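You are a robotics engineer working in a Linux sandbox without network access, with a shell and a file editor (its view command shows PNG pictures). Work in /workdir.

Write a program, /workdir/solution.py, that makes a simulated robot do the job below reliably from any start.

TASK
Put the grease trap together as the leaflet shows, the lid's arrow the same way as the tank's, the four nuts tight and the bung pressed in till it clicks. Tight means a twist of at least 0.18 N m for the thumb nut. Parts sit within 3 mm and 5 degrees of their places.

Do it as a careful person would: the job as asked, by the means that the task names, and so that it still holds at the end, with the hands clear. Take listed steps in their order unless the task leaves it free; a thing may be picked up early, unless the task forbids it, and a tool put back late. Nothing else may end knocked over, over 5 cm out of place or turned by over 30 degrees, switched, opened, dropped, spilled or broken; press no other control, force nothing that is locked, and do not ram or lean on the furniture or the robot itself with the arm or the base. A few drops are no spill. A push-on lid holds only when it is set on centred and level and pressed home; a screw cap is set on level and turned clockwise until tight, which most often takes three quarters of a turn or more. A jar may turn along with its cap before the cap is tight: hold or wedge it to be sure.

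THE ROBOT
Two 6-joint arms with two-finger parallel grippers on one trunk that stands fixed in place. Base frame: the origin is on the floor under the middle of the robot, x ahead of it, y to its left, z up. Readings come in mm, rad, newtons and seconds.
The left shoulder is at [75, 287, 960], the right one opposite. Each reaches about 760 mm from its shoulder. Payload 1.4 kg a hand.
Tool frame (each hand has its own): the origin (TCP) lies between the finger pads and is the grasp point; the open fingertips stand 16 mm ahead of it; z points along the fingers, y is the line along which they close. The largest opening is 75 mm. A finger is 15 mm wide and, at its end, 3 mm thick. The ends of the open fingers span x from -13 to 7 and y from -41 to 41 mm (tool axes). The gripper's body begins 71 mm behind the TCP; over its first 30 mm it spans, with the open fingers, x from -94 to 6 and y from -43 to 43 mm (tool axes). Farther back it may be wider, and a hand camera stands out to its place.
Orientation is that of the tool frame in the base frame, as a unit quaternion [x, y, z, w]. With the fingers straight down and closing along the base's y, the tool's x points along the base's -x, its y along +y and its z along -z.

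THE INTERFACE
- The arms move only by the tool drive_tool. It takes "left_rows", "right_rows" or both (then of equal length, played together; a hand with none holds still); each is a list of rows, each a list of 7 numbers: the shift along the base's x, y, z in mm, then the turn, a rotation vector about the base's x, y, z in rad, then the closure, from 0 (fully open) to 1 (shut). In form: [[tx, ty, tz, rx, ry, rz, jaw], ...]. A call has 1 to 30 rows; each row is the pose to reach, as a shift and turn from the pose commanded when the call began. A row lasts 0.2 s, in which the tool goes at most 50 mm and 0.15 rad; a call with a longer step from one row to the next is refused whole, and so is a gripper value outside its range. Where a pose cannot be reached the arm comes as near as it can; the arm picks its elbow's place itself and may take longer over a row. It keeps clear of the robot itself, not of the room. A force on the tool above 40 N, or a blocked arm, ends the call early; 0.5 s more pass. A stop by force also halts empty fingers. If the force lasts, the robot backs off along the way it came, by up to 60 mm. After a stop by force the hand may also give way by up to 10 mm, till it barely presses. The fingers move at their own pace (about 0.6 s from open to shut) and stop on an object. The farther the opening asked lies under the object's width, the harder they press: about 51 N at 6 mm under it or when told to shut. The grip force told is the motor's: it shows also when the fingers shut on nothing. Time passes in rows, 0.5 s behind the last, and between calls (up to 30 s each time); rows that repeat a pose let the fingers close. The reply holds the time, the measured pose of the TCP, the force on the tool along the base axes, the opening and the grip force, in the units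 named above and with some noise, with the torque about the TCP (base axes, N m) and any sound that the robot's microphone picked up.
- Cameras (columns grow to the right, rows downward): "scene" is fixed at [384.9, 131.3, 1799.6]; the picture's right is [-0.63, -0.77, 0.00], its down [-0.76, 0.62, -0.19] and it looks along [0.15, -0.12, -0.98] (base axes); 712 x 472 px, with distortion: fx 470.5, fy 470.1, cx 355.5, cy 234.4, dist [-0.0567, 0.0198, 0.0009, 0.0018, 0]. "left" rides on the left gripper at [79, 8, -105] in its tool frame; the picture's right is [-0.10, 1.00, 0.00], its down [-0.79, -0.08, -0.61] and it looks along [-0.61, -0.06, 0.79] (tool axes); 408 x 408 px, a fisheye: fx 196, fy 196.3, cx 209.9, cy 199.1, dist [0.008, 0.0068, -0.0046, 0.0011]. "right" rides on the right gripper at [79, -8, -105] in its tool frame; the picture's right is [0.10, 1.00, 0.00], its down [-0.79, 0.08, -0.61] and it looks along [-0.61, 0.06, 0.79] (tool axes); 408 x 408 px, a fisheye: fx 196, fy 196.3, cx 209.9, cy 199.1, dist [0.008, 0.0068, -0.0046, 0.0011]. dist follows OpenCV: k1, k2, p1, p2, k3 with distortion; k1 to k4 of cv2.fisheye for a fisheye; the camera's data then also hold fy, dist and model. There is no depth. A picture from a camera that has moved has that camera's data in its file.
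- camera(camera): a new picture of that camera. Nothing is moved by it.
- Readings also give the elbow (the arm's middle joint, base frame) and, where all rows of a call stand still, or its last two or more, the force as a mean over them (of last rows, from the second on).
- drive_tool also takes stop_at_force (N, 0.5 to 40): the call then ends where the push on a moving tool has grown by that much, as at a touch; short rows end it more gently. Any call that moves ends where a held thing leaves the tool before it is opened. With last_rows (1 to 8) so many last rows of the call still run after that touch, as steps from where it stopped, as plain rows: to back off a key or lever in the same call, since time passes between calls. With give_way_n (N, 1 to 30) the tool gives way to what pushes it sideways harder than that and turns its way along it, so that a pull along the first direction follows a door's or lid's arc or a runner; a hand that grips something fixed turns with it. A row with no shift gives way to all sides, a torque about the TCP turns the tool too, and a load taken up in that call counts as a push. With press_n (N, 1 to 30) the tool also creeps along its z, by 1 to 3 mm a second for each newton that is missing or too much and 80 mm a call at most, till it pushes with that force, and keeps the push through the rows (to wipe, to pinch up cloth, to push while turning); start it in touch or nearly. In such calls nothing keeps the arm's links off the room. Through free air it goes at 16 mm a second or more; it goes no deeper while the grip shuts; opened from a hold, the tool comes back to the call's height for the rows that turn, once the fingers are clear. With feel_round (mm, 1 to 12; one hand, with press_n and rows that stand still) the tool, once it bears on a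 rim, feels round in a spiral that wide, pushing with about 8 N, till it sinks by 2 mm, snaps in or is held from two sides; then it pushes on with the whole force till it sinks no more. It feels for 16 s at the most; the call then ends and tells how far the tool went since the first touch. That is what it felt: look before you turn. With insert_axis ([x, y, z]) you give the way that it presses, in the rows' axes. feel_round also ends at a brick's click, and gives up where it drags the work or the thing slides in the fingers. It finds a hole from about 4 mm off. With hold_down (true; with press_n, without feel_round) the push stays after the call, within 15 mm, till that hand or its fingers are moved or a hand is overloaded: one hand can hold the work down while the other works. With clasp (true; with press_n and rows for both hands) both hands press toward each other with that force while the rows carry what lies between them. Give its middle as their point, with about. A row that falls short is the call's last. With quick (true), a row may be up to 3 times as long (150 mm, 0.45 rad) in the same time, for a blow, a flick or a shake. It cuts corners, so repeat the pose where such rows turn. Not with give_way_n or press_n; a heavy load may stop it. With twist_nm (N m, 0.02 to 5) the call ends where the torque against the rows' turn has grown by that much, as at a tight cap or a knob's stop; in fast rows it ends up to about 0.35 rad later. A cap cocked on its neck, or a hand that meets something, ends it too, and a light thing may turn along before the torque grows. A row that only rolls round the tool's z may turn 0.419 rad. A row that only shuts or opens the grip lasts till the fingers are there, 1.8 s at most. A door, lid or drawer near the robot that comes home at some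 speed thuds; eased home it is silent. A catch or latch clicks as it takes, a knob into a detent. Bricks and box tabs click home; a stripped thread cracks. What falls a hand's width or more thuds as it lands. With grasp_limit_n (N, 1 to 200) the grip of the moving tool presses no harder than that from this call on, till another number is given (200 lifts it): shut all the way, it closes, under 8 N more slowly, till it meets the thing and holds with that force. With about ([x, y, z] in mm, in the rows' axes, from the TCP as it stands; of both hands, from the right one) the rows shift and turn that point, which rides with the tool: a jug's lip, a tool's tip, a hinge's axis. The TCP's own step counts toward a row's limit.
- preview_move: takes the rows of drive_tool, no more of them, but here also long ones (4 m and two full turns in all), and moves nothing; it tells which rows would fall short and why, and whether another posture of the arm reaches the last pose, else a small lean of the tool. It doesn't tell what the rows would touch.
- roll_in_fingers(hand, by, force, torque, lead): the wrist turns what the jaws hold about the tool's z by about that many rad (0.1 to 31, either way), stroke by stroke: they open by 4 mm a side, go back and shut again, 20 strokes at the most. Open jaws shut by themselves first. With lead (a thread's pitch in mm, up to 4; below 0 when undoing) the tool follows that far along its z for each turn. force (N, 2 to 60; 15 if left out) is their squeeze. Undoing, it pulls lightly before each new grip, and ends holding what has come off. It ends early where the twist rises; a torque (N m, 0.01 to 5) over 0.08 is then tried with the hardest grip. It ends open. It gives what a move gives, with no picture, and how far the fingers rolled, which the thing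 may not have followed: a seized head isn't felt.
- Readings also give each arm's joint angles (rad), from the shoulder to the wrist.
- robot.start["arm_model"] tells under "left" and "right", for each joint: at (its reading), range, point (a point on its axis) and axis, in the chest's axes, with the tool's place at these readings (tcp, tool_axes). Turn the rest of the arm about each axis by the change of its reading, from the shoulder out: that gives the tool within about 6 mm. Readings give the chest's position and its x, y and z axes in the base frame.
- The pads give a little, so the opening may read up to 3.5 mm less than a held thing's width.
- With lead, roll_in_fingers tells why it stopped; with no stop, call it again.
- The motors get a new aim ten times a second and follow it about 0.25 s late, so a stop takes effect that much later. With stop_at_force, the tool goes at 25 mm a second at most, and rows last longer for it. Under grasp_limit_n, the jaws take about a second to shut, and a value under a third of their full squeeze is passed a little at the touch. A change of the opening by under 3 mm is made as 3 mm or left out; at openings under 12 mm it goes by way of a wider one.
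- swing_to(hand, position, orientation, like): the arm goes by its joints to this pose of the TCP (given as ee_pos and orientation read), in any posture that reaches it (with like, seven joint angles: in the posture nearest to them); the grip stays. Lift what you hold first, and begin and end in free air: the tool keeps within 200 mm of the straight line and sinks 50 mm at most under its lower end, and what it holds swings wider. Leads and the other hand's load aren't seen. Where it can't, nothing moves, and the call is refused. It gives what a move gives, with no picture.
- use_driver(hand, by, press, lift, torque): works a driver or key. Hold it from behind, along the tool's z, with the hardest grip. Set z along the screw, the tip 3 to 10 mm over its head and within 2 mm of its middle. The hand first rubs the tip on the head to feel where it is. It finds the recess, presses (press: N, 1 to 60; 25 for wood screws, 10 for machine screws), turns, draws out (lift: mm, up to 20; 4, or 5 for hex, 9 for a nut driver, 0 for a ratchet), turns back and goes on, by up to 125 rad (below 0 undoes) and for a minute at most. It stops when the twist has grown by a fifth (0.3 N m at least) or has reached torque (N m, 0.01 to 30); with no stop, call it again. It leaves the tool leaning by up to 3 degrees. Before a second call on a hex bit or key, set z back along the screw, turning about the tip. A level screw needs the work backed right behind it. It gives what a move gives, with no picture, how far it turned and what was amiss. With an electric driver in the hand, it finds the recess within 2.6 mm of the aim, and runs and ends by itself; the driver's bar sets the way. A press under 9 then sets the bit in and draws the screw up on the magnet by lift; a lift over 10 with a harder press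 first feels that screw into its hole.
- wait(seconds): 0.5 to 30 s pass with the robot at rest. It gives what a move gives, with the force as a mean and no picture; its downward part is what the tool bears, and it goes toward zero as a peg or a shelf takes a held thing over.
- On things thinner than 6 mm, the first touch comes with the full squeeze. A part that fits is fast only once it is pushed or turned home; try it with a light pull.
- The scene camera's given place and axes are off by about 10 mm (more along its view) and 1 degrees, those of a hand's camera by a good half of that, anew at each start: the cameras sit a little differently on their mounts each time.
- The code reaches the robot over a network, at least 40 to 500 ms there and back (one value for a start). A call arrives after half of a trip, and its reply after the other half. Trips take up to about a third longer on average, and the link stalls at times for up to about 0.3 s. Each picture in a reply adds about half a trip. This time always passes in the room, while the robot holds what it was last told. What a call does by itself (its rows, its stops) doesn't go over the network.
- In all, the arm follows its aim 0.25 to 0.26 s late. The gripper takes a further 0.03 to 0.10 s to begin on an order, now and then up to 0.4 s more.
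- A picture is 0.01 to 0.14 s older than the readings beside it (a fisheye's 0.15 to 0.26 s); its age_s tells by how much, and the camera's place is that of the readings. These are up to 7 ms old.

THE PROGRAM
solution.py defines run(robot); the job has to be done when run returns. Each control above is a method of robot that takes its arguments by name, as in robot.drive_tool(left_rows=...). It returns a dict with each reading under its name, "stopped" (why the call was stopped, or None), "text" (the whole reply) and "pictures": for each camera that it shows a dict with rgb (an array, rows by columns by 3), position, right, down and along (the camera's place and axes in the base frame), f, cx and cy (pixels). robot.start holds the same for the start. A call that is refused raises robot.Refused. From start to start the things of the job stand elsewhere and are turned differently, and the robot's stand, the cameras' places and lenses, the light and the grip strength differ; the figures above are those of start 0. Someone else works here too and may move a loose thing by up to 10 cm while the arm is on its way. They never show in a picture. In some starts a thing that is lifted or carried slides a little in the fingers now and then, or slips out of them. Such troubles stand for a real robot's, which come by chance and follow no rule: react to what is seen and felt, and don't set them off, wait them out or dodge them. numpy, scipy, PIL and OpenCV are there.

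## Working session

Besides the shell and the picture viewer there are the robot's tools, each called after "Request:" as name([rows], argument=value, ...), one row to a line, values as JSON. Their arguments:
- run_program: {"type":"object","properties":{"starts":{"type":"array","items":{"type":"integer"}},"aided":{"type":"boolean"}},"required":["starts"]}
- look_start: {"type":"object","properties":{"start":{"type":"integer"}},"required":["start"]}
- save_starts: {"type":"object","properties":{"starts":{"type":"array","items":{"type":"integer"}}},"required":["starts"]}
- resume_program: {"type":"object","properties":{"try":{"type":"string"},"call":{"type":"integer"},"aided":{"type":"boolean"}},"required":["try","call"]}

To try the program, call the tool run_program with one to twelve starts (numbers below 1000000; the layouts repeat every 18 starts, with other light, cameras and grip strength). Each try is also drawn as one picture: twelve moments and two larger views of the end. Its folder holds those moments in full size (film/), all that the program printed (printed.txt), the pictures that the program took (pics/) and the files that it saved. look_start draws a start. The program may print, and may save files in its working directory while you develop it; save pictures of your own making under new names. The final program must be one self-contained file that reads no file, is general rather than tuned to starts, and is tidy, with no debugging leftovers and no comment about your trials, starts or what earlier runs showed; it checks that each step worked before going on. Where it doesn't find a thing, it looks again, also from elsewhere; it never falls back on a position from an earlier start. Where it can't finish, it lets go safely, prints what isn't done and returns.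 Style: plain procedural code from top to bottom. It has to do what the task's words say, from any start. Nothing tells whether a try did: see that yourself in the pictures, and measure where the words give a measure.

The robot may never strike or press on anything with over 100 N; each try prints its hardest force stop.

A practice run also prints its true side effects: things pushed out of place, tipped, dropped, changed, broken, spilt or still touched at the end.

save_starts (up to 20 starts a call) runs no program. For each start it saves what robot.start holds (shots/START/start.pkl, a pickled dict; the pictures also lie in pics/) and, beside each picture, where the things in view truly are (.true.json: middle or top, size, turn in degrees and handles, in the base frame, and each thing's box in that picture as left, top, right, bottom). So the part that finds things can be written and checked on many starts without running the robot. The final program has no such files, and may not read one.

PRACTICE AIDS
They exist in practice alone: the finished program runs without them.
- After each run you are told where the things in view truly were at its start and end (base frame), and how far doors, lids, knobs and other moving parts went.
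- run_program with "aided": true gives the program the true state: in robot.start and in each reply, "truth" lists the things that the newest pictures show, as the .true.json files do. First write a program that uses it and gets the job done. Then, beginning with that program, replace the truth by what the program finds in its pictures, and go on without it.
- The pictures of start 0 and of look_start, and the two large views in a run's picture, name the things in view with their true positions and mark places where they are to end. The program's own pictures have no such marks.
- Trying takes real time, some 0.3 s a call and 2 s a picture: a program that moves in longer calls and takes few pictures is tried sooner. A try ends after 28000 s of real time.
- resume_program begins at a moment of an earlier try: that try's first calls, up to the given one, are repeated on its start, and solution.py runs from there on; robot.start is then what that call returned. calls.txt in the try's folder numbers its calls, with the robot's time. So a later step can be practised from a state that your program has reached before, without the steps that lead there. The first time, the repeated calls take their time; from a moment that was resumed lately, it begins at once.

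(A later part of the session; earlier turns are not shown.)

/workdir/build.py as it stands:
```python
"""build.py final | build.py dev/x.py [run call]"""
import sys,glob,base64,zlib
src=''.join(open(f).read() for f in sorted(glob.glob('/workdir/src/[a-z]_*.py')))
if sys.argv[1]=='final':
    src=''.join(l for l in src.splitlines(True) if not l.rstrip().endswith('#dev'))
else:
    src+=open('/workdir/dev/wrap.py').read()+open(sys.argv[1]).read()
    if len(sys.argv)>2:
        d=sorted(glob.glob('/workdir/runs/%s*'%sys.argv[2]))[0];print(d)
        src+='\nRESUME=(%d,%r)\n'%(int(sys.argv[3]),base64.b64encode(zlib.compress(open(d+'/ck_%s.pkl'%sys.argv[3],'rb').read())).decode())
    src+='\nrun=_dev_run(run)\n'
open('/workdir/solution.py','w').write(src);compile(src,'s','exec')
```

```bash
cd /workdir && cat src/i_steps.py
```

```text
# ---------------------------------------------------------------- bringing the far studs within reach

def turn_left_to(axes):
    """The angle by which the tank has yet to turn to have the given axes."""
    return turn_vector(axes @ where("tank")[:3, :3].T)[2]


def swing_tank(k, turn):
    """Pinches near stud k and slides that end of the tank round the other end, by an angle."""
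    point, pivot = np.array([*STUDS[k], STUD_TOP - 4.5]), np.array([-.65 * STUDS[k][0], 0, 0])
    end = where("tank") @ pose(pivot, rot_z(turn)) @ pose(-pivot)
    way = np.sign(turn) * unit(np.cross(UP, point - 2 * pivot))
    options = []
    for hand in HANDS:
        bearing = heading(point - apply(inverse(where("tank")), shoulder(hand)))
        for tilt in range(15, 41, 5):
            grip = pose((*STUDS[k], 0)) @ grip_above(STUD_TOP - 9.5, tilt * DEG, bearing)
            score = min(ease(hand, M @ grip, 30, {}, 30) for M in (where("tank"), end))
            options.append((score - .1 * tilt, hand, grip))
    _, hand, grip = max(options, key=lambda option: option[0])
    close_in(hand, "tank", grip, 30, 22)
    set_jaws(hand, 0, HARDEST)
    log("stud", *rd(hand))  #dev
    if not 2 < S.opening[hand] < 9:
        raise Trouble("the stud is not in the fingers")
    grip, force = inverse(where("tank")) @ where(hand), 6.5
    for _ in range(30):
        if np.sign(turn) * turn_left_to(end[:3, :3]) < 1.6 * DEG or force > 17 or S.opening[hand] < 2:
            break
        at, push = apply(where("tank"), point), where("tank")[:3, :3] @ way
        tool, before = pose(8 * push) @ where("tank") @ grip, apply(where(hand), PAD)
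        drive(hand, pressing(hand, [tool] * 2, force * push, at))
        shift, arm = (apply(where(hand), PAD) - before) * (1, 1, 0), np.cross(UP, at - where("tank")[:3, 3])
        slide = np.linalg.solve(np.eye(3) + np.outer(arm, arm) / 100 ** 2, shift)
        guess = on_ground(where("tank")[:3, 3] + slide, heading(where("tank")[:3, 0]) + arm @ slide / 100 ** 2)
        spread = 1 + .3 * np.linalg.norm(shift)
        put("tank", "board", guess, (spread, spread, .5, .005, .005, spread / 120))
        look(hand, "tank", "board")
        moved = (apply(where("tank"), point) - at) @ push
        force += 1.2 if moved < 2.5 else -1 if moved > 12 else 0
        log("drag", force, shift, moved, turn_left_to(end[:3, :3]) / DEG, *rel("tank", "board"), [truth_of("tank")[k] for k in ("centre", "yaw", "tilt")], *rd(hand))  #dev
    loosen("tank", (1, 1, 0, 0, 0, .5 * DEG))
    let_go(hand, 30, 30)
    watch(hand, "board")


def draw_near(k):
    """If no hand can work at far stud k, draws that end of the tank toward the robot."""
    for _ in range(3):
        stud = apply(where("tank"), (*STUDS[k], 0))
        far = min(np.linalg.norm((stud - apply(base_error(hand, S.x), shoulder(hand)))[:2]) for hand in HANDS)
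        log("far", k, float(far))  #dev
        if far < 606:
            return
        S.first_axes.setdefault(k, where("tank")[:3, :3])
        swing_tank(3 - k, -np.sign(STUDS[k][0]) * ((far - 585) / 230 + DEG))
    raise Trouble("a far stud stays out of reach")


def push_back(k):
    """Slides the end of the tank that was drawn near back to where it stood."""
    for _ in range(3 if S.setbacks < 4 else 0):
        turn = turn_left_to(S.first_axes[k]) if k in S.first_axes else 0
        if abs(turn) < 7 * DEG:
            return
        swing_tank(3 - k, turn)
    print("The tank may not be quite back where it stood.")


# ---------------------------------------------------------------- the steps of the leaflet

def fit_plate(name):
    """Sets the plate's near corner into its slot, then the far one, and slides it down, rocking it if it jams."""
    def corner_at(y, z, slant):
        return pose((SLOT_X[name], y, z), rot_x(slant * DEG)) @ pose((0, HALF_PLATE, 0))

    goal = GOAL[name]
    styles = [(grip_at((0, y, PLATE_HEIGHT[name] - depth), tilt * DEG, 90 * DEG), .05 * tilt - .15 * y - .4 * depth)
              for tilt in range(16, 77, 4) for y in (0, -15, -30, -42, -50) for depth in (15, 21)]
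    hand = take(name, styles, goal, 105)
    near, far = (0, -60, 0), (0, 60, 0)
    show_plate(hand, name)
    if not holds_well(hand, name):
        grip_anew(hand, name)
        raise Trouble(f"the {name} had shifted in the fingers")
    carry(hand, name, corner_at(-55, FLANGE_TOP + 28, 10))
    line_up(hand, name, corner_at(-55, FLANGE_TOP + 6, 10), .8, .012)
    trace(name)  #dev
    guide(hand, name, [corner_at(-56, RIB_TOP, 10)], 4)
    trace(name)  #dev
    jiggle(hand, name, corner_at(-56, RIB_TOP - 2, 10), near, 2, 2, rows=14, push=(0, -1, 0))
    trace(name)  #dev
    guide(hand, name, [corner_at(-60, RIB_TOP - 10, 10), corner_at(-61, RIB_TOP - 10, 4.5)], 4, near, (0, -2, -1))
    trace(name)  #dev
    jiggle(hand, name, corner_at(-61, RIB_TOP - 10, 3), far, 1.5, 2, rows=14, push=(0, -2, 0))
    trace(name)  #dev
    guide(hand, name, [corner_at(-61, RIB_TOP - 14, 0), corner_at(-61, RIB_TOP - 23, 0)], 4)
    trace(name)  #dev
    watch(hand)
    corners = apply(inverse(where("tank") @ goal) @ where(name), [near, far])
    log("in slot", corners.ravel(), *rd(hand))  #dev
    if abs(corners[:, 0]).max() > 3.3 or corners[:, 2].max() > 80:
        raise Trouble(f"the {name} does not enter its slot")
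    short = stop_short(name, tool_for(name, goal), obstacles(name))
    for force in (0, 2, 3, 4):
        middle, drop = where(name) @ pose((0, 0, 25)), short - off(name, goal)[1]
        rocks = force * DEG * np.sin(np.arange(1, 17 if force else 9) * np.pi / 4)
        poses = [raised(middle @ pose(R=rot_x(rock)) @ inverse(middle) @ where(hand), drop * min(k / 8, 1))
                 for k, rock in enumerate(rocks, 1)]
        drive(hand, pressing(hand, poses, -force * UP, middle[:3, 3]))
        watch(hand)
        log("down", short, force, np.array(off(name, goal)), *rd(hand))  #dev
        if off(name, goal)[1] < short + 5:
            break
    if off(name, goal)[1] > short + 22:
        raise Trouble(f"the {name} does not slide down its slot")
    leave_thing(hand, name)
    check_inside(hand, name, goal, (.5, .7, 2 + short / 3, .5 * DEG, .5 * DEG, .4 * DEG))


def leave_strainer(hand, name, level):
    """Lowers the strainer as far as the hand can go, centres it in its chamber and lets it slide to the floor."""
    short, middle = max(stop_short(name, tool_for(name, GOAL[name]), obstacles(name)), 4), (0, 0, 30)
    guide(hand, name, [raised(GOAL[name], short)], 8)
    for _ in range(5):
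        watch(hand, load=False)
        if off(name, GOAL[name])[1] > short + 14:
            raise Trouble("the strainer does not go down into the tank")
        aim = tool_for(name, raised(GOAL[name], short))
        if miss(hand, aim, apply(local_pose(name), middle))[0] < level:
            break
        settle(hand, aim, .7 * level, 2, .012, apply(local_pose(name), middle), 2)
    log(short, *rd(hand))  #dev
    set_jaws(hand, S.jaws[name][2])
    leave_thing(hand, name)
    check_inside(hand, name, GOAL[name], (2.2, 2.2, 1.5, .5 * DEG, .5 * DEG, 1 * DEG), level=8)
    put(name, "tank", where("tank") @ GOAL[name], (2.2, 2.2, .2, .1 * DEG, .1 * DEG, 1 * DEG))
    if not see(S.picture, name):
        raise Trouble("the strainer does not stand on the tank's floor")
    tell(name)  #dev
    log("measured", np.array(off(name, GOAL[name])))  #dev


def fit_strainer(name):
    """Takes the strainer by its rim and lowers it into the inlet's chamber."""
    goal = GOAL[name]
    hand = take(name, [(grip_at((0, 0, 81), tilt * DEG), .05 * tilt) for tilt in range(0, 56, 5)], goal, 105)
    carry(hand, name, raised(goal, 122))
    line_up(hand, name, raised(goal, 104), 1, .015)
    guide(hand, name, [raised(goal, 55)], 8)
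    watch(hand)
    if off(name, goal)[1] > 69:
        raise Trouble("the strainer does not go into the tank")
    leave_strainer(hand, name, 1.5)


def centre_strainer(name):
    """Unless the strainer has landed right in the middle of its chamber, sets it there by its handle."""
    if S.setbacks == 0 and off(name, GOAL[name])[0] < 1.2:
        return
    S.jaws[name] = JAWS_ON_HANDLE
    styles = [(grip_at((0, 0, 83), tilt * DEG, 90 * DEG), .05 * tilt) for tilt in range(0, 56, 5)]
    hand = take(name, styles, GOAL[name], 30)
    if off(name, GOAL[name])[0] > 10:
        carry(hand, name, raised(GOAL[name], 122))
    leave_strainer(hand, name, .9)
    if off(name, GOAL[name])[0] > 1.4 + .15 * S.setbacks:
        raise Trouble("the strainer stands aside of its place")


def fit_pipe(name):
    """Lowers the pipe into the outlet's chamber and works it onto the spigot."""
    goal = GOAL[name]
    styles = [(grip_at((0, 0, z), tilt * DEG), .05 * tilt + .4 * (z - 60))
              for tilt in range(0, 56, 5) for z in (60, 66, 72)]
    hand = take(name, styles, goal, 105)
    carry(hand, name, raised(goal, 120))
    watch(hand)
    guide(hand, name, [raised(goal, 105), raised(goal, 45)], 8)
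    line_up(hand, name, raised(goal, 26), .5, .02, load=False)
    guide(hand, name, [raised(goal, 12)], 4)
    for k in range(5):
        watch(hand, load=False)
        if off(name, goal)[1] < 16.5:
            break
        jiggle(hand, name, raised(goal, 16), (0, 0, 0), 2, 1.5 + .6 * k, rows=20)
    else:
        raise Trouble("the pipe does not go onto its spigot")
    guide(hand, name, [raised(goal, -3)], 4)
    drive(hand, pressing(hand, [tool_for(name, goal)] * 2, -4 * UP, where(name)[:3, 3]))
    watch(hand, load=False)
    leave_thing(hand, name)
    check_seat(hand, name, goal, level=5)


def stud_depths():
    """How far each stud has entered the lid."""
    return STUD_TOP - apply(inverse(where("tank")) @ where("lid"), np.c_[STUDS, np.zeros(4)])[:, 2]


def thread_lid(hand):
    """Works the slanted lid onto one stud, then onto its neighbour, then onto the other two."""
    def slanted(spot, pitch, roll):
        return pose(np.add(spot, STUD_TOP * UP), rot_y(pitch * DEG) @ rot_x(roll * DEG)) @ pose(np.negative(spot))

    stages = [((*STUDS[0], 0), -1.5, -3, 2, 0), ((*STUDS[1], 0), -1.5, -4, 2, .005), ((0, -74, 0), 0, -2.5, 3, .005)]
    place = raised(slanted(*stages[0][:3]), 4)
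    move(hand, tool_for("lid", place), 7)
    watch(hand)
    settle(hand, tool_for("lid", place), .8, 2, .012, apply(local_pose("lid"), stages[0][0]))
    failures = [0, 0, 0]
    while max(failures) < 5:
        depth = stud_depths()
        log("depths", depth, *rel("lid"))  #dev
        if depth.min() > 3.5:
            return
        k = 0 if depth[0] < 3 else 1 if depth[1] < 3 else 2
        spot, pitch, roll, force, turn = stages[k]
        stray = pose(np.r_[RANDOM.normal(0, 1, 2) * min(failures[k], 1), 0])
        jiggle(hand, "lid", stray @ slanted(spot, pitch, roll), spot, force, 2.5 + .4 * failures[k], turn)
        failures[k] += 1
        watch(hand)
    raise Trouble("the lid does not go over the studs")


def fit_lid(name):
    draw_near(0)
    goal = GOAL[name]
    styles = [(grip_at((-.5 * tilt * np.cos(bearing), 0, 16), tilt * DEG, bearing), .15 * tilt)
              for tilt in range(0, 51, 5) for bearing in BOTH_WAYS]
    hand = take(name, styles, goal, 30)
    carry(hand, name, pose((0, -65, STUD_TOP + 16)))
    watch(hand)
    move(hand, leaned_into_reach(hand, tool_for(name, pose((0, 0, STUD_TOP + 14)))), 10)
    thread_lid(hand)
    for _ in range(4):
        jiggle(hand, name, goal, (0, 0, 0), 4, 1, rows=10)
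        watch(hand)
        log(stud_depths())  #dev
        if stud_depths().min() > 15.5:
            break
    if stud_depths().min() < 12:
        raise Trouble("the lid does not come down on the tank")
    leave_thing(hand, name)
    check_seat(hand, name, goal, level=3, height=3)
    put(name, "tank", where("tank") @ goal, np.zeros(6))
    S.closed = True


def stroke_range(hand, name):
    """The tilt and the first and last bearing of the widest clockwise stroke round a nut on its stud."""
    centre, scene = raised(where(name), -nut_gap(name))[:3, 3], obstacles(name)
    bearings = heading(centre - shoulder(hand)) + np.arange(-70, 71, 5) * DEG
    options = [(-999, 0, 0, 0)]
    for tilt in np.arange(10, 46, 5) * DEG:
        first = None
        for bearing in bearings:
            tool = pose(centre) @ grip_at((0, 0, 11.5), tilt, bearing)
            reach = min(reach_margin(hand, tool), reach_margin(hand, raised(tool, 20)))
            free = reach > -2 and hand_room(tool, 40, scene) > 2
            first = None if not free else bearing if first is None else first
            if free:
                options.append((bearing - first - .6 * tilt - 6 * max(tilt - 40 * DEG, 0), tilt, bearing, first))
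    _, tilt, first, last = max(options)
    log("stroke", tilt / DEG, (first - bearings[14]) / DEG, (last - bearings[14]) / DEG)  #dev
    if first - last < 20 * DEG:
        raise Trouble(f"the {hand} hand has no room to turn the nut")
    return tilt, first, last


def nut_gap(name):
    """How high a nut stands above the lid."""
    return local_pose(name)[2, 3] - FLANGE_TOP - LID_THICKNESS


def twist(hand):
    """The clockwise torque (N m) at the pads: the mean of the reading and of what the last two joints' lag tells."""
    tool, points, axes = arm_chain(hand, S.q[hand])
    spoke = apply(tool, PAD) - points[5]
    share = axes[4:] @ spoke / abs(spoke[2])
    by_lag = (share * trailing(hand)[4:] - abs(share) * FRICTION[4:]) @ STIFFNESS[4:]
    return (by_lag + S.reply[hand + "_wrist_torque"][2] - FRICTION[5] * STIFFNESS[5]) / 2


def stroke(start, end, step):
    """The bearings of a stroke's rows, with a gentle start and stop."""
    count = int(abs(end - start) / step) + 1
    return start + (end - start) * np.r_[np.arange(count) + .5, count] / count


def screw_down(hand, name):
    """Runs the nut down with light, quick strokes, then tightens it with firm ones, shorter once it resists."""
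    def tool_at(bearing):
        return pose(where(name)[:3, 3]) @ grip_at((0, 0, 11.5), tilt, bearing)

    tilt, first, last = stroke_range(hand, name)
    travel(hand, raised(tool_at(first), 22), 40)
    watch(hand, name)
    move(hand, tool_at(first), 8)
    turned, firm, resisted = 0, False, []
    while turned < 12 * 2 * np.pi and len(resisted) < 8:
        loosen(name, (0, 0, .4, 0, 0, 0))
        shown = watch(hand, name)[name]
        settle(hand, tool_at(first), 2, 2, .04, PAD, 2)
        firm = firm or nut_gap(name) < .4
        end = max(last, first - (RANDOM.uniform(25, 45) if resisted else 75 if firm else 180) * DEG)
        poses = [tool_at(bearing) for bearing in stroke(first, end, .1 if firm else .3)]
        commands = pressing(hand, poses, -2 * UP, where(name)[:3, 3])
        drive(hand, [arm_joints(hand, S.aim[hand])[0]] + commands, [1] * (len(poses) + 1),
              quick=True, grasp_limit_n=40 if firm else 10)
        turned, torque = turned + first - end, twist(hand)
        log("turned", turned / 6.283, firm, float(torque), S.reply[hand + "_wrist_torque"][2], float(nut_gap(name)), np.array(miss(hand, tool_at(end))), *rd(hand)[4:])  #dev
        tell(name)  #dev
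        if not in_fingers(hand, name):
            if not shown:
                put(name, hand, where(name))
            raise Trouble("the nut is not in the fingers")
        if firm and torque > .15:
            resisted.append(torque)
        if len(resisted) > 2 and max(resisted) > .22:
            print(f"{name}: tightened with {max(resisted):.2f} N m")
            return let_go(hand, 40, 30)
        firm = firm or torque > .1 and nut_gap(name) < 3.5
        if nut_gap(name) > .5:
            S.base[name] = raised(S.base[name], -THREAD_PITCH * (first - end) / (2 * np.pi))
        poses = [tool_at(bearing) for bearing in stroke(end, first, .33)]
        commands = [wanted_joints(hand, tool_at(end))] + commands_along(hand, poses)
        drive(hand, commands, [closure(40)] * len(commands), quick=True)
    raise Trouble("the nut does not get tight")


def nut_on(k):
    stud = pose((*STUDS[k], 0))
    return next((nut for nut in NUTS if S.parent[nut] == "tank" and off(nut, stud)[0] < 8), None)


def nut_styles(name):
    """The grips for a nut; close to the robot's trunk, the fingers may also be tilted back."""
    tilts = [0, 10, 20, 25, 30, 35, 40, 45] + ([-10, -20] if where(name)[0, 3] < 240 else [])
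    return [(grip_above(4, tilt * DEG), .1 * abs(tilt) + max(tilt - 40, 0)) for tilt in tilts]


def set_nut(k):
    """Takes the handiest free nut and works it onto stud k."""
    stud = pose((*STUDS[k], STUD_TOP))
    free = [nut for nut in NUTS if S.parent[nut] in HANDS] or sorted({*NUTS} - {*map(nut_on, range(4))})
    name = max(free, key=lambda nut: len(free) == 1 or choose_grip(nut, nut_styles(nut), raised(stud, -7), 25)[0])
    hand = take(name, nut_styles(name), raised(stud, -7), 25)
    carry(hand, name, raised(stud, 22))
    line_up(hand, name, raised(stud, 4), .6, .02)
    for n in range(5):
        depth = min(off(name, stud)[1], 0) - 1.5
        jiggle(hand, name, raised(stud, depth), (0, 0, 0), 1.5, 2 + .4 * n, rows=20)
        watch(hand)
        level, above, _ = off(name, stud)
        log("on stud", float(level), float(above), *rd(hand))  #dev
        if above < -4 or level > 5:
            break
    if not -11 < above < -4 or level > 5:
        raise Trouble("the nut does not find its stud")
    leave_thing(hand, name, 22)
    put(name, "tank", where("tank") @ raised(stud, above), (.6, .6, 1.2, .7 * DEG, .7 * DEG, .7 * DEG))
    check_seat(hand, name, raised(stud, -7), level=4)
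    checkpoint("nut placed %d" % k)  #dev


def fit_nut(k):
    if k < 2:
        draw_near(k)
    if not nut_on(k):
        set_nut(k)
    screw_down(S.working, nut_on(k))


def spare_wrist(hand, push, spot):
    """A push at a spot, slanted as far as it takes to keep the torque on the soft wrist under 1.5 N m."""
    lever = arm_jacobian(hand, S.q[hand], spot)[:3, 3] / 1000
    level, excess = lever * (1, 1, 0), lever @ push - np.clip(lever @ push, -1.5, 1.5)
    return push - excess * level / (level @ level)


def press_home(hand, name, place):
    """Presses the bung down harder and harder while it sinks; tells whether it has clicked."""
    heights = []
    for force in (1, 5, 9, *range(12, 29, 2)):
        spot = where(name)[:3, 3]
        drive(hand, pressing(hand, [tool_for(name, raised(place, 1))] * 2, spare_wrist(hand, -force * UP, spot), spot))
        if "snap" in S.reply.get("heard", ""):
            return True
        watch(hand, load=False)
        heights.append(off(name, place)[1])
        log("press", force, np.array(off(name, place)), *rd(hand))  #dev
        if force > 13 and heights[0] - heights[-1] < 1:
            break
    return False


def fit_bung(name):
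    """Sets the bung on its hole and presses it in; if it does not give, tries again a little aside."""
    goal = GOAL[name]
    styles = [(grip_above(13, tilt * DEG), .15 * tilt) for tilt in range(0, 41, 5)]
    hand = take(name, styles, goal, 30)
    carry(hand, name, raised(goal, 32))
    for k in range(7):
        place = goal @ pose(rot_z(2.5 * k) @ (2.4 * min(k, 1), 0, 0))
        place = place @ pose(DEV.get('bung_off', (0, 0, 0)))  #dev
        line_up(hand, name, raised(place, 10), .5, .02)
        guide(hand, name, [raised(place, 5)], 1.5)
        line_up(hand, name, raised(place, 5), .7, .02, load=False)
        log("seat", np.array(off(name, place)))  #dev
        if press_home(hand, name, place):
            break
        move(hand, raised(where(hand), 9), 4)
    else:
        raise Trouble("the bung does not click in")
    leave_thing(hand, name, 25)
    put(name, "tank", where("tank") @ goal, (1, 1, 1.5, 1 * DEG, 1 * DEG, 1 * DEG))
    check_seat(hand, name, goal, level=4)


# ---------------------------------------------------------------- the job

def find_kit(picture):
    """Finds the board; if the arms hide it, they make way and the scene camera looks again."""
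    if find_board(picture):
        return
    for hand in HANDS:
        bearing = SIDE[hand] * 1.2
        tool = pose(shoulder(hand) + rot_z(bearing) @ (230, 0, 120), tool_axes(bearing, 0))
        drive(hand, commands_along(hand, line(where(hand), raised(where(hand), 70), 25)))
        drive(hand, commands_along(hand, arc(hand, where(hand), tool, 25)))
        if find_board(snapshot("scene")):
            return
    raise Trouble("the parts board is not to be seen")


def attempt(what, step, argument):
    """Does a step; after trouble it makes things safe and begins the step again."""
    for setbacks in range(8):
        S.setbacks = setbacks
        try:
            step(argument)
            checkpoint("done " + what)  #dev
            return True
        except Trouble as trouble:
            print(f"{what}: {trouble}")
            log("TROUBLE", what, trouble)  #dev
            checkpoint("trouble " + what)  #dev
        try:
            recover()
        except Trouble as trouble:
            print(f"{what}: {trouble}")
            log("TROUBLE in recover", what, trouble)  #dev
    return False


def finish(hand):
    """Sets down whatever is still held and takes the hand away."""
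    if held_by(hand):
        set_back(hand, held_by(hand))
    park(hand)


def run(robot):
    steps = [("finding the kit", find_kit, begin(robot)), ("bringing the tank within reach", draw_near, 0),
             *[(name, fit_plate, name) for name in SLOT_X],
             ("strainer", fit_strainer, "strainer"), ("centring the strainer", centre_strainer, "strainer"),
             ("pipe", fit_pipe, "pipe"), ("lid", fit_lid, "lid"),
             ("far left nut", fit_nut, 0), ("sliding the tank's left end back", push_back, 0),
             ("far right nut", fit_nut, 1), ("sliding the tank's right end back", push_back, 1),
             ("near right nut", fit_nut, 2), ("near left nut", fit_nut, 3), ("bung", fit_bung, "bung")]
    steps = steps[resumed_at(robot, steps):]  #dev
    while steps and attempt(*steps[0]):
        steps.pop(0)
    if S.working:
        attempt("clearing the hands", finish, S.working)
    print("Not done: " + ", ".join(step[0] for step in steps) if steps else "The grease trap is put together.")
```

```bash
cd /workdir && cp -r src src_ctx16 && python3 build.py dev/full.py && python3 chk.py | grep -v "unused local"; cat dev/full.py
```

```text
unused globals ['SIEVE', 'run', 'solid_table']
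S never set set() S never read set()
lines 2210 longest 120 >125: 0
DEV['troubles']=7
```

Request:
run_program(starts=[241,242,243,244,245,246,247,248,249,250,251,252], aided=true)

```text
start 241: the program ran to its end; ended at 1192 s after 756 calls; force stops 0; side effects: none; picture: runs/087_start241/film.png
truly, at the start (base frame, mm): grease trap tank middle [451.0, 395.0, 818.0], turned -43.0 degrees; perforated screen middle [679.0, 215.0, 797.0], turned -43.0 degrees; arched baffle middle [606.0, 283.0, 798.0], turned -43.0 degrees; low weir middle [643.0, 249.0, 788.0], turned -43.0 degrees; crumb strainer middle [528.0, 163.0, 798.0], turned 47.0 degrees; outlet pipe middle [609.0, 88.0, 792.0], turned -43.0 degrees; trap lid middle [230.0, 543.0, 768.0], turned 47.0 degrees; thumb nut middle [259.0, 372.0, 761.0], turned -43.0 degrees; thumb nut middle [303.0, 332.0, 761.0], turned -43.0 degrees; thumb nut middle [347.0, 291.0, 761.0], turned -43.0 degrees; thumb nut middle [391.0, 250.0, 761.0], turned -43.0 degrees; inspection bung middle [435.0, 209.0, 765.0], turned -43.0 degrees; white parts board middle [422.0, 364.0, 754.0], turned -43.0 degrees
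truly, at the end (base frame, mm): grease trap tank middle [450.0, 395.0, 818.0], turned -43.0 degrees; trap lid middle [449.0, 395.0, 881.0], turned -43.0 degrees; thumb nut middle [321.0, 414.0, 880.0], turned -25.0 degrees; thumb nut middle [479.0, 267.0, 880.0], turned -38.0 degrees; thumb nut middle [422.0, 523.0, 880.0], turned -26.0 degrees; thumb nut middle [580.0, 375.0, 880.0], turned -37.0 degrees; inspection bung middle [508.0, 340.0, 877.0], turned -72.0 degrees; white parts board middle [422.0, 364.0, 754.0], turned -43.0 degrees; grease trap leaflet middle [651.0, 618.0, 873.0], turned -32.0 degrees
nut 3: tightened with 0.44 N m
nut 4: tightened with 0.40 N m
nut 2: tightened with 0.47 N m
nut 1: tightened with 0.31 N m
The grease trap is put together.

start 242: the program ran to its end; ended at 1653 s after 962 calls; force stops 0; side effects: none; picture: runs/087_start242/film.png
truly, at the start (base frame, mm): grease trap tank middle [491.0, 412.0, 818.0], turned -50.0 degrees; perforated screen middle [698.0, 207.0, 797.0], turned -50.0 degrees; arched baffle middle [633.0, 283.0, 798.0], turned -50.0 degrees; low weir middle [665.0, 245.0, 788.0], turned -50.0 degrees; crumb strainer middle [542.0, 173.0, 798.0], turned 40.0 degrees; outlet pipe middle [613.0, 89.0, 792.0], turned -50.0 degrees; trap lid middle [289.0, 584.0, 768.0], turned 40.0 degrees; thumb nut middle [298.0, 412.0, 761.0], turned -50.0 degrees; thumb nut middle [337.0, 366.0, 761.0], turned -50.0 degrees; thumb nut middle [376.0, 321.0, 761.0], turned -50.0 degrees; thumb nut middle [415.0, 275.0, 761.0], turned -50.0 degrees; inspection bung middle [454.0, 229.0, 765.0], turned -50.0 degrees; white parts board middle [459.0, 385.0, 754.0], turned -50.0 degrees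; tart middle [200.0, 741.0, 754.0], turned -168.0 degrees
truly, at the end (base frame, mm): grease trap tank middle [491.0, 412.0, 818.0], turned -50.0 degrees; trap lid middle [492.0, 412.0, 881.0], turned -50.0 degrees; thumb nut middle [365.0, 447.0, 880.0], turned -33.0 degrees; thumb nut middle [504.0, 282.0, 880.0], turned -148.0 degrees; thumb nut middle [617.0, 377.0, 880.0], turned -125.0 degrees; thumb nut middle [478.0, 542.0, 880.0], turned -30.0 degrees; inspection bung middle [543.0, 351.0, 877.0], turned -6.0 degrees; white parts board middle [459.0, 385.0, 754.0], turned -50.0 degrees
strainer: the strainer has moved
nut 4: tightened with 0.47 N m
nut 3: tightened with 0.46 N m
nut 2: tightened with 0.68 N m
nut 1: tightened with 0.55 N m
The grease trap is put together.

start 243: the program ran to its end; ended at 1668 s after 1068 calls; force stops 0; side effects: none; picture: runs/087_start243/film.png
truly, at the start (base frame, mm): grease trap tank middle [569.0, -61.0, 818.0], turned -93.0 degrees; perforated screen middle [579.0, -352.0, 797.0], turned -93.0 degrees; arched baffle middle [584.0, -252.0, 798.0], turned -93.0 degrees; low weir middle [581.0, -302.0, 788.0], turned -93.0 degrees; crumb strainer middle [442.0, -270.0, 798.0], turned -3.0 degrees; outlet pipe middle [436.0, -380.0, 792.0], turned -93.0 degrees; trap lid middle [541.0, 202.0, 768.0], turned -3.0 degrees; thumb nut middle [429.0, 71.0, 761.0], turned -93.0 degrees; thumb nut middle [426.0, 11.0, 761.0], turned -93.0 degrees; thumb nut middle [423.0, -49.0, 761.0], turned -93.0 degrees; thumb nut middle [420.0, -109.0, 761.0], turned -93.0 degrees; inspection bung middle [417.0, -169.0, 765.0], turned -93.0 degrees; white parts board middle [527.0, -59.0,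 754.0], turned -93.0 degrees
truly, at the end (base frame, mm): grease trap tank middle [564.0, -46.0, 818.0], turned -91.0 degrees; trap lid middle [565.0, -47.0, 881.0], turned -91.0 degrees; thumb nut middle [489.0, -153.0, 880.0], turned 151.0 degrees; thumb nut middle [637.0, -155.0, 880.0], turned -136.0 degrees; thumb nut middle [492.0, 63.0, 880.0], turned -99.0 degrees; thumb nut middle [640.0, 61.0, 880.0], turned 178.0 degrees; inspection bung middle [564.0, -127.0, 877.0], turned -106.0 degrees
nut 4: tightened with 0.51 N m
far right nut: the nut 3 has moved
nut 2: tightened with 0.26 N m
nut 1: tightened with 0.37 N m
near left nut: the nut 3 stood too near the tank
nut 3: tightened with 0.47 N m
The grease trap is put together.

start 244: the program ran to its end; ended at 1365 s after 785 calls; force stops 0; side effects: none; picture: runs/087_start244/film.png
truly, at the start (base frame, mm): grease trap tank middle [462.0, 369.0, 818.0], turned -41.0 degrees; perforated screen middle [698.0, 198.0, 797.0], turned -41.0 degrees; arched baffle middle [622.0, 263.0, 798.0], turned -41.0 degrees; low weir middle [660.0, 231.0, 788.0], turned -41.0 degrees; crumb strainer middle [549.0, 140.0, 798.0], turned 49.0 degrees; outlet pipe middle [633.0, 69.0, 792.0], turned -41.0 degrees; trap lid middle [236.0, 508.0, 768.0], turned 49.0 degrees; thumb nut middle [272.0, 339.0, 761.0], turned -41.0 degrees; thumb nut middle [317.0, 300.0, 761.0], turned -41.0 degrees; thumb nut middle [363.0, 261.0, 761.0], turned -41.0 degrees; thumb nut middle [408.0, 222.0, 761.0], turned -41.0 degrees; inspection bung middle [454.0, 182.0, 765.0], turned -41.0 degrees; white parts board middle [435.0, 337.0, 754.0], turned -41.0 degrees; grease trap leaflet middle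 [599.0, 611.0, 873.0], turned -38.0 degrees
truly, at the end (base frame, mm): grease trap tank middle [462.0, 369.0, 818.0], turned -41.0 degrees; trap lid middle [461.0, 369.0, 881.0], turned -41.0 degrees; thumb nut middle [332.0, 383.0, 880.0], turned -6.0 degrees; thumb nut middle [495.0, 242.0, 880.0], turned -110.0 degrees; thumb nut middle [592.0, 354.0, 880.0], turned -46.0 degrees; thumb nut middle [428.0, 495.0, 880.0], turned -40.0 degrees; inspection bung middle [521.0, 316.0, 877.0], turned -101.0 degrees; white parts board middle [435.0, 337.0, 754.0], turned -41.0 degrees; grease trap leaflet middle [599.0, 611.0, 873.0], turned -38.0 degrees; tart middle [200.0, 741.0, 754.0], turned -168.0 degrees
nut 4: tightened with 0.41 N m
nut 3: tightened with 0.38 N m
nut 2: tightened with 0.39 N m
nut 1: tightened with 0.39 N m
The grease trap is put together.

start 245: the program ran to its end; ended at 1364 s after 735 calls; force stops 0; side effects: none; picture: runs/087_start245/film.png
truly, at the start (base frame, mm): grease trap tank middle [445.0, -15.0, 818.0], turned -87.0 degrees; perforated screen middle [486.0, -303.0, 797.0], turned -87.0 degrees; arched baffle middle [480.0, -203.0, 798.0], turned -87.0 degrees; low weir middle [483.0, -253.0, 788.0], turned -87.0 degrees; crumb strainer middle [341.0, -237.0, 798.0], turned 3.0 degrees; outlet pipe middle [347.0, -346.0, 792.0], turned -87.0 degrees; trap lid middle [388.0, 244.0, 768.0], turned 3.0 degrees; thumb nut middle [291.0, 101.0, 761.0], turned -87.0 degrees; thumb nut middle [295.0, 41.0, 761.0], turned -87.0 degrees; thumb nut middle [298.0, -19.0, 761.0], turned -87.0 degrees; thumb nut middle [302.0, -79.0, 761.0], turned -87.0 degrees; inspection bung middle [305.0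, -138.0, 765.0], turned -87.0 degrees; white parts board middle [403.0, -18.0, 754.0], turned -87.0 degrees
truly, at the end (base frame, mm): grease trap tank middle [445.0, -15.0, 818.0], turned -87.0 degrees; trap lid middle [445.0, -16.0, 881.0], turned -87.0 degrees; thumb nut middle [365.0, 89.0, 880.0], turned -92.0 degrees; thumb nut middle [377.0, -127.0, 880.0], turned 165.0 degrees; thumb nut middle [524.0, -119.0, 880.0], turned 152.0 degrees; thumb nut middle [513.0, 97.0, 880.0], turned -73.0 degrees; inspection bung middle [450.0, -96.0, 877.0], turned -72.0 degrees; tart middle [516.0, 433.0, 754.0], turned 147.0 degrees; tart middle [516.0, 516.0, 754.0], turned 90.0 degrees; pizza box left front ear middle [481.0, 664.0, 741.0], turned to -0.0 degrees (shut 90.0, open 0.0); tart middle [600.0, 433.0, 754.0], turned -99.0 degrees; tart middle [600.0, 516.0, 754.0], turned -156.0 degrees; baking tray middle [600.0, 474.0, 744.0], turned 90.0 degrees
truly, parts that move: pizza box left front ear turns from 90 (shut) to 0 (open) degrees: -0 at the start, -0 to -0 on the way, -0 at the end
nut 4: tightened with 0.25 N m
nut 3: tightened with 0.43 N m
nut 2: tightened with 0.49 N m
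nut 1: tightened with 0.43 N m
The grease trap is put together.

start 246: the program ran to its end; ended at 1268 s after 763 calls; force stops 0; side effects: none; picture: runs/087_start246/film.png
truly, at the start (base frame, mm): grease trap tank middle [466.0, 373.0, 818.0], turned -50.0 degrees; perforated screen middle [671.0, 166.0, 797.0], turned -50.0 degrees; arched baffle middle [606.0, 243.0, 798.0], turned -50.0 degrees; low weir middle [638.0, 205.0, 788.0], turned -50.0 degrees; crumb strainer middle [514.0, 133.0, 798.0], turned 40.0 degrees; outlet pipe middle [585.0, 49.0, 792.0], turned -50.0 degrees; trap lid middle [266.0, 547.0, 768.0], turned 40.0 degrees; thumb nut middle [273.0, 375.0, 761.0], turned -50.0 degrees; thumb nut middle [312.0, 329.0, 761.0], turned -50.0 degrees; thumb nut middle [350.0, 283.0, 761.0], turned -50.0 degrees; thumb nut middle [389.0, 237.0, 761.0], turned -50.0 degrees; inspection bung middle [427.0, 191.0, 765.0], turned -50.0 degrees; white parts board middle [434.0, 346.0, 754.0], turned -50.0 degrees
truly, at the end (base frame, mm): grease trap tank middle [466.0, 373.0, 818.0], turned -50.0 degrees; trap lid middle [466.0, 373.0, 881.0], turned -50.0 degrees; thumb nut middle [340.0, 409.0, 880.0], turned -30.0 degrees; thumb nut middle [478.0, 243.0, 880.0], turned -73.0 degrees; thumb nut middle [453.0, 504.0, 880.0], turned 33.0 degrees; thumb nut middle [592.0, 338.0, 880.0], turned -91.0 degrees; inspection bung middle [518.0, 312.0, 877.0], turned -80.0 degrees; white parts board middle [434.0, 346.0, 754.0], turned -50.0 degrees; tart middle [200.0, 741.0, 754.0], turned -168.0 degrees
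nut 3: tightened with 0.31 N m
nut 4: tightened with 0.40 N m
nut 2: tightened with 0.46 N m
nut 1: tightened with 0.30 N m
The grease trap is put together.

start 247: the program ran to its end; ended at 1456 s after 1015 calls; force stops 1, the hardest at 40 N; side effects: none; picture: runs/087_start247/film.png
truly, at the start (base frame, mm): grease trap tank middle [452.0, 374.0, 818.0], turned -43.0 degrees; perforated screen middle [681.0, 195.0, 797.0], turned -43.0 degrees; arched baffle middle [608.0, 263.0, 798.0], turned -43.0 degrees; low weir middle [644.0, 229.0, 788.0], turned -43.0 degrees; crumb strainer middle [531.0, 142.0, 798.0], turned 47.0 degrees; outlet pipe middle [612.0, 68.0, 792.0], turned -43.0 degrees; trap lid middle [230.0, 520.0, 768.0], turned 47.0 degrees; thumb nut middle [260.0, 350.0, 761.0], turned -43.0 degrees; thumb nut middle [304.0, 310.0, 761.0], turned -43.0 degrees; thumb nut middle [348.0, 269.0, 761.0], turned -43.0 degrees; thumb nut middle [393.0, 228.0, 761.0], turned -43.0 degrees; inspection bung middle [437.0, 188.0, 765.0], turned -43.0 degrees; white parts board middle [423.0, 343.0, 754.0], turned -43.0 degrees
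truly, at the end (base frame, mm): grease trap tank middle [451.0, 374.0, 818.0], turned -43.0 degrees; trap lid middle [452.0, 374.0, 881.0], turned -43.0 degrees; thumb nut middle [322.0, 393.0, 880.0], turned -20.0 degrees; thumb nut middle [480.0, 246.0, 880.0], turned -77.0 degrees; thumb nut middle [422.0, 502.0, 880.0], turned -18.0 degrees; thumb nut middle [581.0, 355.0, 880.0], turned -65.0 degrees; inspection bung middle [511.0, 320.0, 877.0], turned 63.0 degrees; white parts board middle [423.0, 343.0, 754.0], turned -43.0 degrees; tart middle [200.0, 741.0, 754.0], turned -168.0 degrees
screen: the left arm was stopped: stopped in row 5 (left hand): the held thing left the tool; the commanded pose is now the measured one
screen: the screen is not to be seen
far left nut: the left arm was stopped: stopped in row 10 (left hand): the held thing left the tool; the commanded pose is now the measured one
nut 3: tightened with 0.51 N m
far right nut: the nut is not in the fingers
nut 4: tightened with 0.61 N m
nut 2: tightened with 0.53 N m
nut 1: tightened with 0.57 N m
bung: the left arm was stopped: stopped in row 2 (left hand): the force on the tool passed its limit at 40 N (the readings are from after the stop); the commanded pose is now the measured one
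The grease trap is put together.

start 248: the program ran to its end; ended at 1536 s after 983 calls; force stops 0; side effects: none; picture: runs/087_start248/film.png
truly, at the start (base frame, mm): grease trap tank middle [472.0, 393.0, 818.0], turned -37.0 degrees; perforated screen middle [719.0, 240.0, 797.0], turned -37.0 degrees; arched baffle middle [638.0, 299.0, 798.0], turned -37.0 degrees; low weir middle [679.0, 270.0, 788.0], turned -37.0 degrees; crumb strainer middle [575.0, 171.0, 798.0], turned 53.0 degrees; outlet pipe middle [663.0, 106.0, 792.0], turned -37.0 degrees; trap lid middle [236.0, 516.0, 768.0], turned 53.0 degrees; thumb nut middle [284.0, 350.0, 761.0], turned -37.0 degrees; thumb nut middle [332.0, 314.0, 761.0], turned -37.0 degrees; thumb nut middle [380.0, 278.0, 761.0], turned -37.0 degrees; thumb nut middle [428.0, 242.0, 761.0], turned -37.0 degrees; inspection bung middle [476.0, 207.0, 765.0], turned -37.0 degrees; white parts board middle [447.0, 360.0, 754.0], turned -37.0 degrees; tart middle [200.0, 741.0, 754.0], turned -168.0 degrees; grease trap leaflet middle [646.0, 622.0, 873.0], turned -40.0 degrees
truly, at the end (base frame, mm): grease trap tank middle [471.0, 393.0, 818.0], turned -37.0 degrees; trap lid middle [472.0, 392.0, 881.0], turned -37.0 degrees; thumb nut middle [341.0, 398.0, 880.0], turned -24.0 degrees; thumb nut middle [514.0, 269.0, 880.0], turned -50.0 degrees; thumb nut middle [602.0, 388.0, 880.0], turned -55.0 degrees; thumb nut middle [429.0, 517.0, 880.0], turned -21.0 degrees; inspection bung middle [536.0, 345.0, 877.0], turned -5.0 degrees; white parts board middle [447.0, 359.0, 754.0], turned -37.0 degrees; tart middle [200.0, 741.0, 754.0], turned -168.0 degrees
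nut 4: tightened with 0.49 N m
nut 3: tightened with 0.48 N m
nut 2: tightened with 0.33 N m
nut 1: tightened with 0.64 N m
The grease trap is put together.

start 249: the program ran to its end; ended at 1431 s after 931 calls; force stops 0; side effects: none; picture: runs/087_start249/film.png
truly, at the start (base frame, mm): grease trap tank middle [451.0, 365.0, 818.0], turned -46.0 degrees; perforated screen middle [670.0, 173.0, 797.0], turned -46.0 degrees; arched baffle middle [601.0, 245.0, 798.0], turned -46.0 degrees; low weir middle [636.0, 209.0, 788.0], turned -46.0 degrees; crumb strainer middle [517.0, 129.0, 798.0], turned 44.0 degrees; outlet pipe middle [594.0, 50.0, 792.0], turned -46.0 degrees; trap lid middle [239.0, 524.0, 768.0], turned 44.0 degrees; thumb nut middle [259.0, 352.0, 761.0], turned -46.0 degrees; thumb nut middle [300.0, 309.0, 761.0], turned -46.0 degrees; thumb nut middle [342.0, 266.0, 761.0], turned -46.0 degrees; thumb nut middle [384.0, 223.0, 761.0], turned -46.0 degrees; inspection bung middle [426.0, 180.0, 765.0], turned -46.0 degrees; white parts board middle [421.0, 336.0, 754.0], turned -46.0 degrees
truly, at the end (base frame, mm): grease trap tank middle [451.0, 365.0, 818.0], turned -46.0 degrees; trap lid middle [451.0, 365.0, 881.0], turned -46.0 degrees; thumb nut middle [322.0, 391.0, 880.0], turned -32.0 degrees; thumb nut middle [473.0, 236.0, 880.0], turned -56.0 degrees; thumb nut middle [579.0, 339.0, 880.0], turned -42.0 degrees; thumb nut middle [429.0, 494.0, 880.0], turned -12.0 degrees; inspection bung middle [506.0, 308.0, 877.0], turned 75.0 degrees; white parts board middle [421.0, 336.0, 754.0], turned -46.0 degrees; tart middle [200.0, 741.0, 754.0], turned -168.0 degrees
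centring the strainer: the strainer stands aside of its place
centring the strainer: the strainer stands aside of its place
nut 4: tightened with 0.36 N m
nut 3: tightened with 0.42 N m
nut 2: tightened with 0.31 N m
nut 1: tightened with 0.40 N m
The grease trap is put together.

start 250: the program ran to its end; ended at 1359 s after 737 calls; force stops 0; side effects: none; picture: runs/087_start250/film.png
truly, at the start (base frame, mm): grease trap tank middle [489.0, 391.0, 818.0], turned -48.0 degrees; perforated screen middle [702.0, 193.0, 797.0], turned -48.0 degrees; arched baffle middle [635.0, 267.0, 798.0], turned -48.0 degrees; low weir middle [668.0, 230.0, 788.0], turned -48.0 degrees; crumb strainer middle [547.0, 154.0, 798.0], turned 42.0 degrees; outlet pipe middle [621.0, 72.0, 792.0], turned -48.0 degrees; trap lid middle [281.0, 556.0, 768.0], turned 42.0 degrees; thumb nut middle [296.0, 385.0, 761.0], turned -48.0 degrees; thumb nut middle [336.0, 340.0, 761.0], turned -48.0 degrees; thumb nut middle [377.0, 296.0, 761.0], turned -48.0 degrees; thumb nut middle [417.0, 252.0, 761.0], turned -48.0 degrees; inspection bung middle [458.0, 207.0, 765.0], turned -48.0 degrees; white parts board middle [458.0, 363.0, 754.0], turned -48.0 degrees; grease trap leaflet middle [620.0, 603.0, 873.0], turned -43.0 degrees
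truly, at the end (base frame, mm): grease trap tank middle [488.0, 391.0, 818.0], turned -48.0 degrees; trap lid middle [488.0, 391.0, 881.0], turned -48.0 degrees; thumb nut middle [361.0, 422.0, 880.0], turned -23.0 degrees; thumb nut middle [506.0, 262.0, 880.0], turned -50.0 degrees; thumb nut middle [616.0, 361.0, 880.0], turned -87.0 degrees; thumb nut middle [471.0, 521.0, 880.0], turned -17.0 degrees; inspection bung middle [542.0, 332.0, 877.0], turned -18.0 degrees; white parts board middle [458.0, 363.0, 754.0], turned -48.0 degrees; grease trap leaflet middle [620.0, 603.0, 873.0], turned -43.0 degrees
nut 4: tightened with 0.49 N m
nut 3: tightened with 0.38 N m
nut 2: tightened with 0.45 N m
nut 1: tightened with 0.54 N m
The grease trap is put together.

start 251: the program ran to its end; ended at 1651 s after 794 calls; force stops 0; side effects: none; picture: runs/087_start251/film.png
truly, at the start (base frame, mm): grease trap tank middle [450.0, 365.0, 818.0], turned -42.0 degrees; perforated screen middle [682.0, 190.0, 797.0], turned -42.0 degrees; arched baffle middle [608.0, 256.0, 798.0], turned -42.0 degrees; low weir middle [645.0, 223.0, 788.0], turned -42.0 degrees; crumb strainer middle [533.0, 134.0, 798.0], turned 48.0 degrees; outlet pipe middle [615.0, 61.0, 792.0], turned -42.0 degrees; trap lid middle [226.0, 507.0, 768.0], turned 48.0 degrees; thumb nut middle [259.0, 338.0, 761.0], turned -42.0 degrees; thumb nut middle [303.0, 298.0, 761.0], turned -42.0 degrees; thumb nut middle [348.0, 258.0, 761.0], turned -42.0 degrees; thumb nut middle [393.0, 218.0, 761.0], turned -42.0 degrees; inspection bung middle [438.0, 178.0, 765.0], turned -42.0 degrees; white parts board middle [422.0, 333.0, 754.0], turned -42.0 degrees
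truly, at the end (base frame, mm): grease trap tank middle [450.0, 365.0, 818.0], turned -42.0 degrees; trap lid middle [451.0, 365.0, 881.0], turned -42.0 degrees; thumb nut middle [320.0, 381.0, 880.0], turned -22.0 degrees; thumb nut middle [481.0, 238.0, 880.0], turned -113.0 degrees; thumb nut middle [418.0, 492.0, 880.0], turned 10.0 degrees; thumb nut middle [579.0, 348.0, 880.0], turned -68.0 degrees; inspection bung middle [510.0, 311.0, 877.0], turned -11.0 degrees; white parts board middle [422.0, 333.0, 754.0], turned -42.0 degrees
centring the strainer: the strainer stands aside of its place
nut 3: tightened with 0.38 N m
nut 4: tightened with 0.35 N m
nut 2: tightened with 0.37 N m
nut 1: tightened with 0.37 N m
The grease trap is put together.

start 252: the program ran to its end; ended at 1643 s after 1112 calls; force stops 0; side effects: none; picture: runs/087_start252/film.png
truly, at the start (base frame, mm): grease trap tank middle [565.0, -80.0, 818.0], turned -93.0 degrees; perforated screen middle [575.0, -371.0, 797.0], turned -93.0 degrees; arched baffle middle [580.0, -271.0, 798.0], turned -93.0 degrees; low weir middle [578.0, -321.0, 788.0], turned -93.0 degrees; crumb strainer middle [438.0, -290.0, 798.0], turned -3.0 degrees; outlet pipe middle [433.0, -400.0, 792.0], turned -93.0 degrees; trap lid middle [534.0, 183.0, 768.0], turned -3.0 degrees; thumb nut middle [423.0, 51.0, 761.0], turned -93.0 degrees; thumb nut middle [421.0, -9.0, 761.0], turned -93.0 degrees; thumb nut middle [418.0, -69.0, 761.0], turned -93.0 degrees; thumb nut middle [415.0, -129.0, 761.0], turned -93.0 degrees; inspection bung middle [413.0, -189.0, 765.0], turned -93.0 degrees; white parts board middle [523.0, -78.0, 754.0], turned -93.0 degrees
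truly, at the end (base frame, mm): grease trap tank middle [560.0, -64.0, 818.0], turned -91.0 degrees; trap lid middle [561.0, -65.0, 881.0], turned -91.0 degrees; thumb nut middle [489.0, 46.0, 880.0], turned -146.0 degrees; thumb nut middle [484.0, -170.0, 880.0], turned 140.0 degrees; thumb nut middle [632.0, -173.0, 880.0], turned -152.0 degrees; thumb nut middle [637.0, 43.0, 880.0], turned 167.0 degrees; inspection bung middle [559.0, -145.0, 877.0], turned -91.0 degrees
strainer: the right arm was stopped: stopped in row 5 (right hand): the held thing left the tool; the commanded pose is now the measured one
centring the strainer: the strainer stands aside of its place
centring the strainer: the strainer stands aside of its place
centring the strainer: the strainer stands aside of its place
centring the strainer: the strainer stands aside of its place
nut 4: tightened with 0.64 N m
nut 3: tightened with 0.58 N m
nut 2: tightened with 0.72 N m
nut 1: tightened with 0.62 N m
The grease trap is put together.
```

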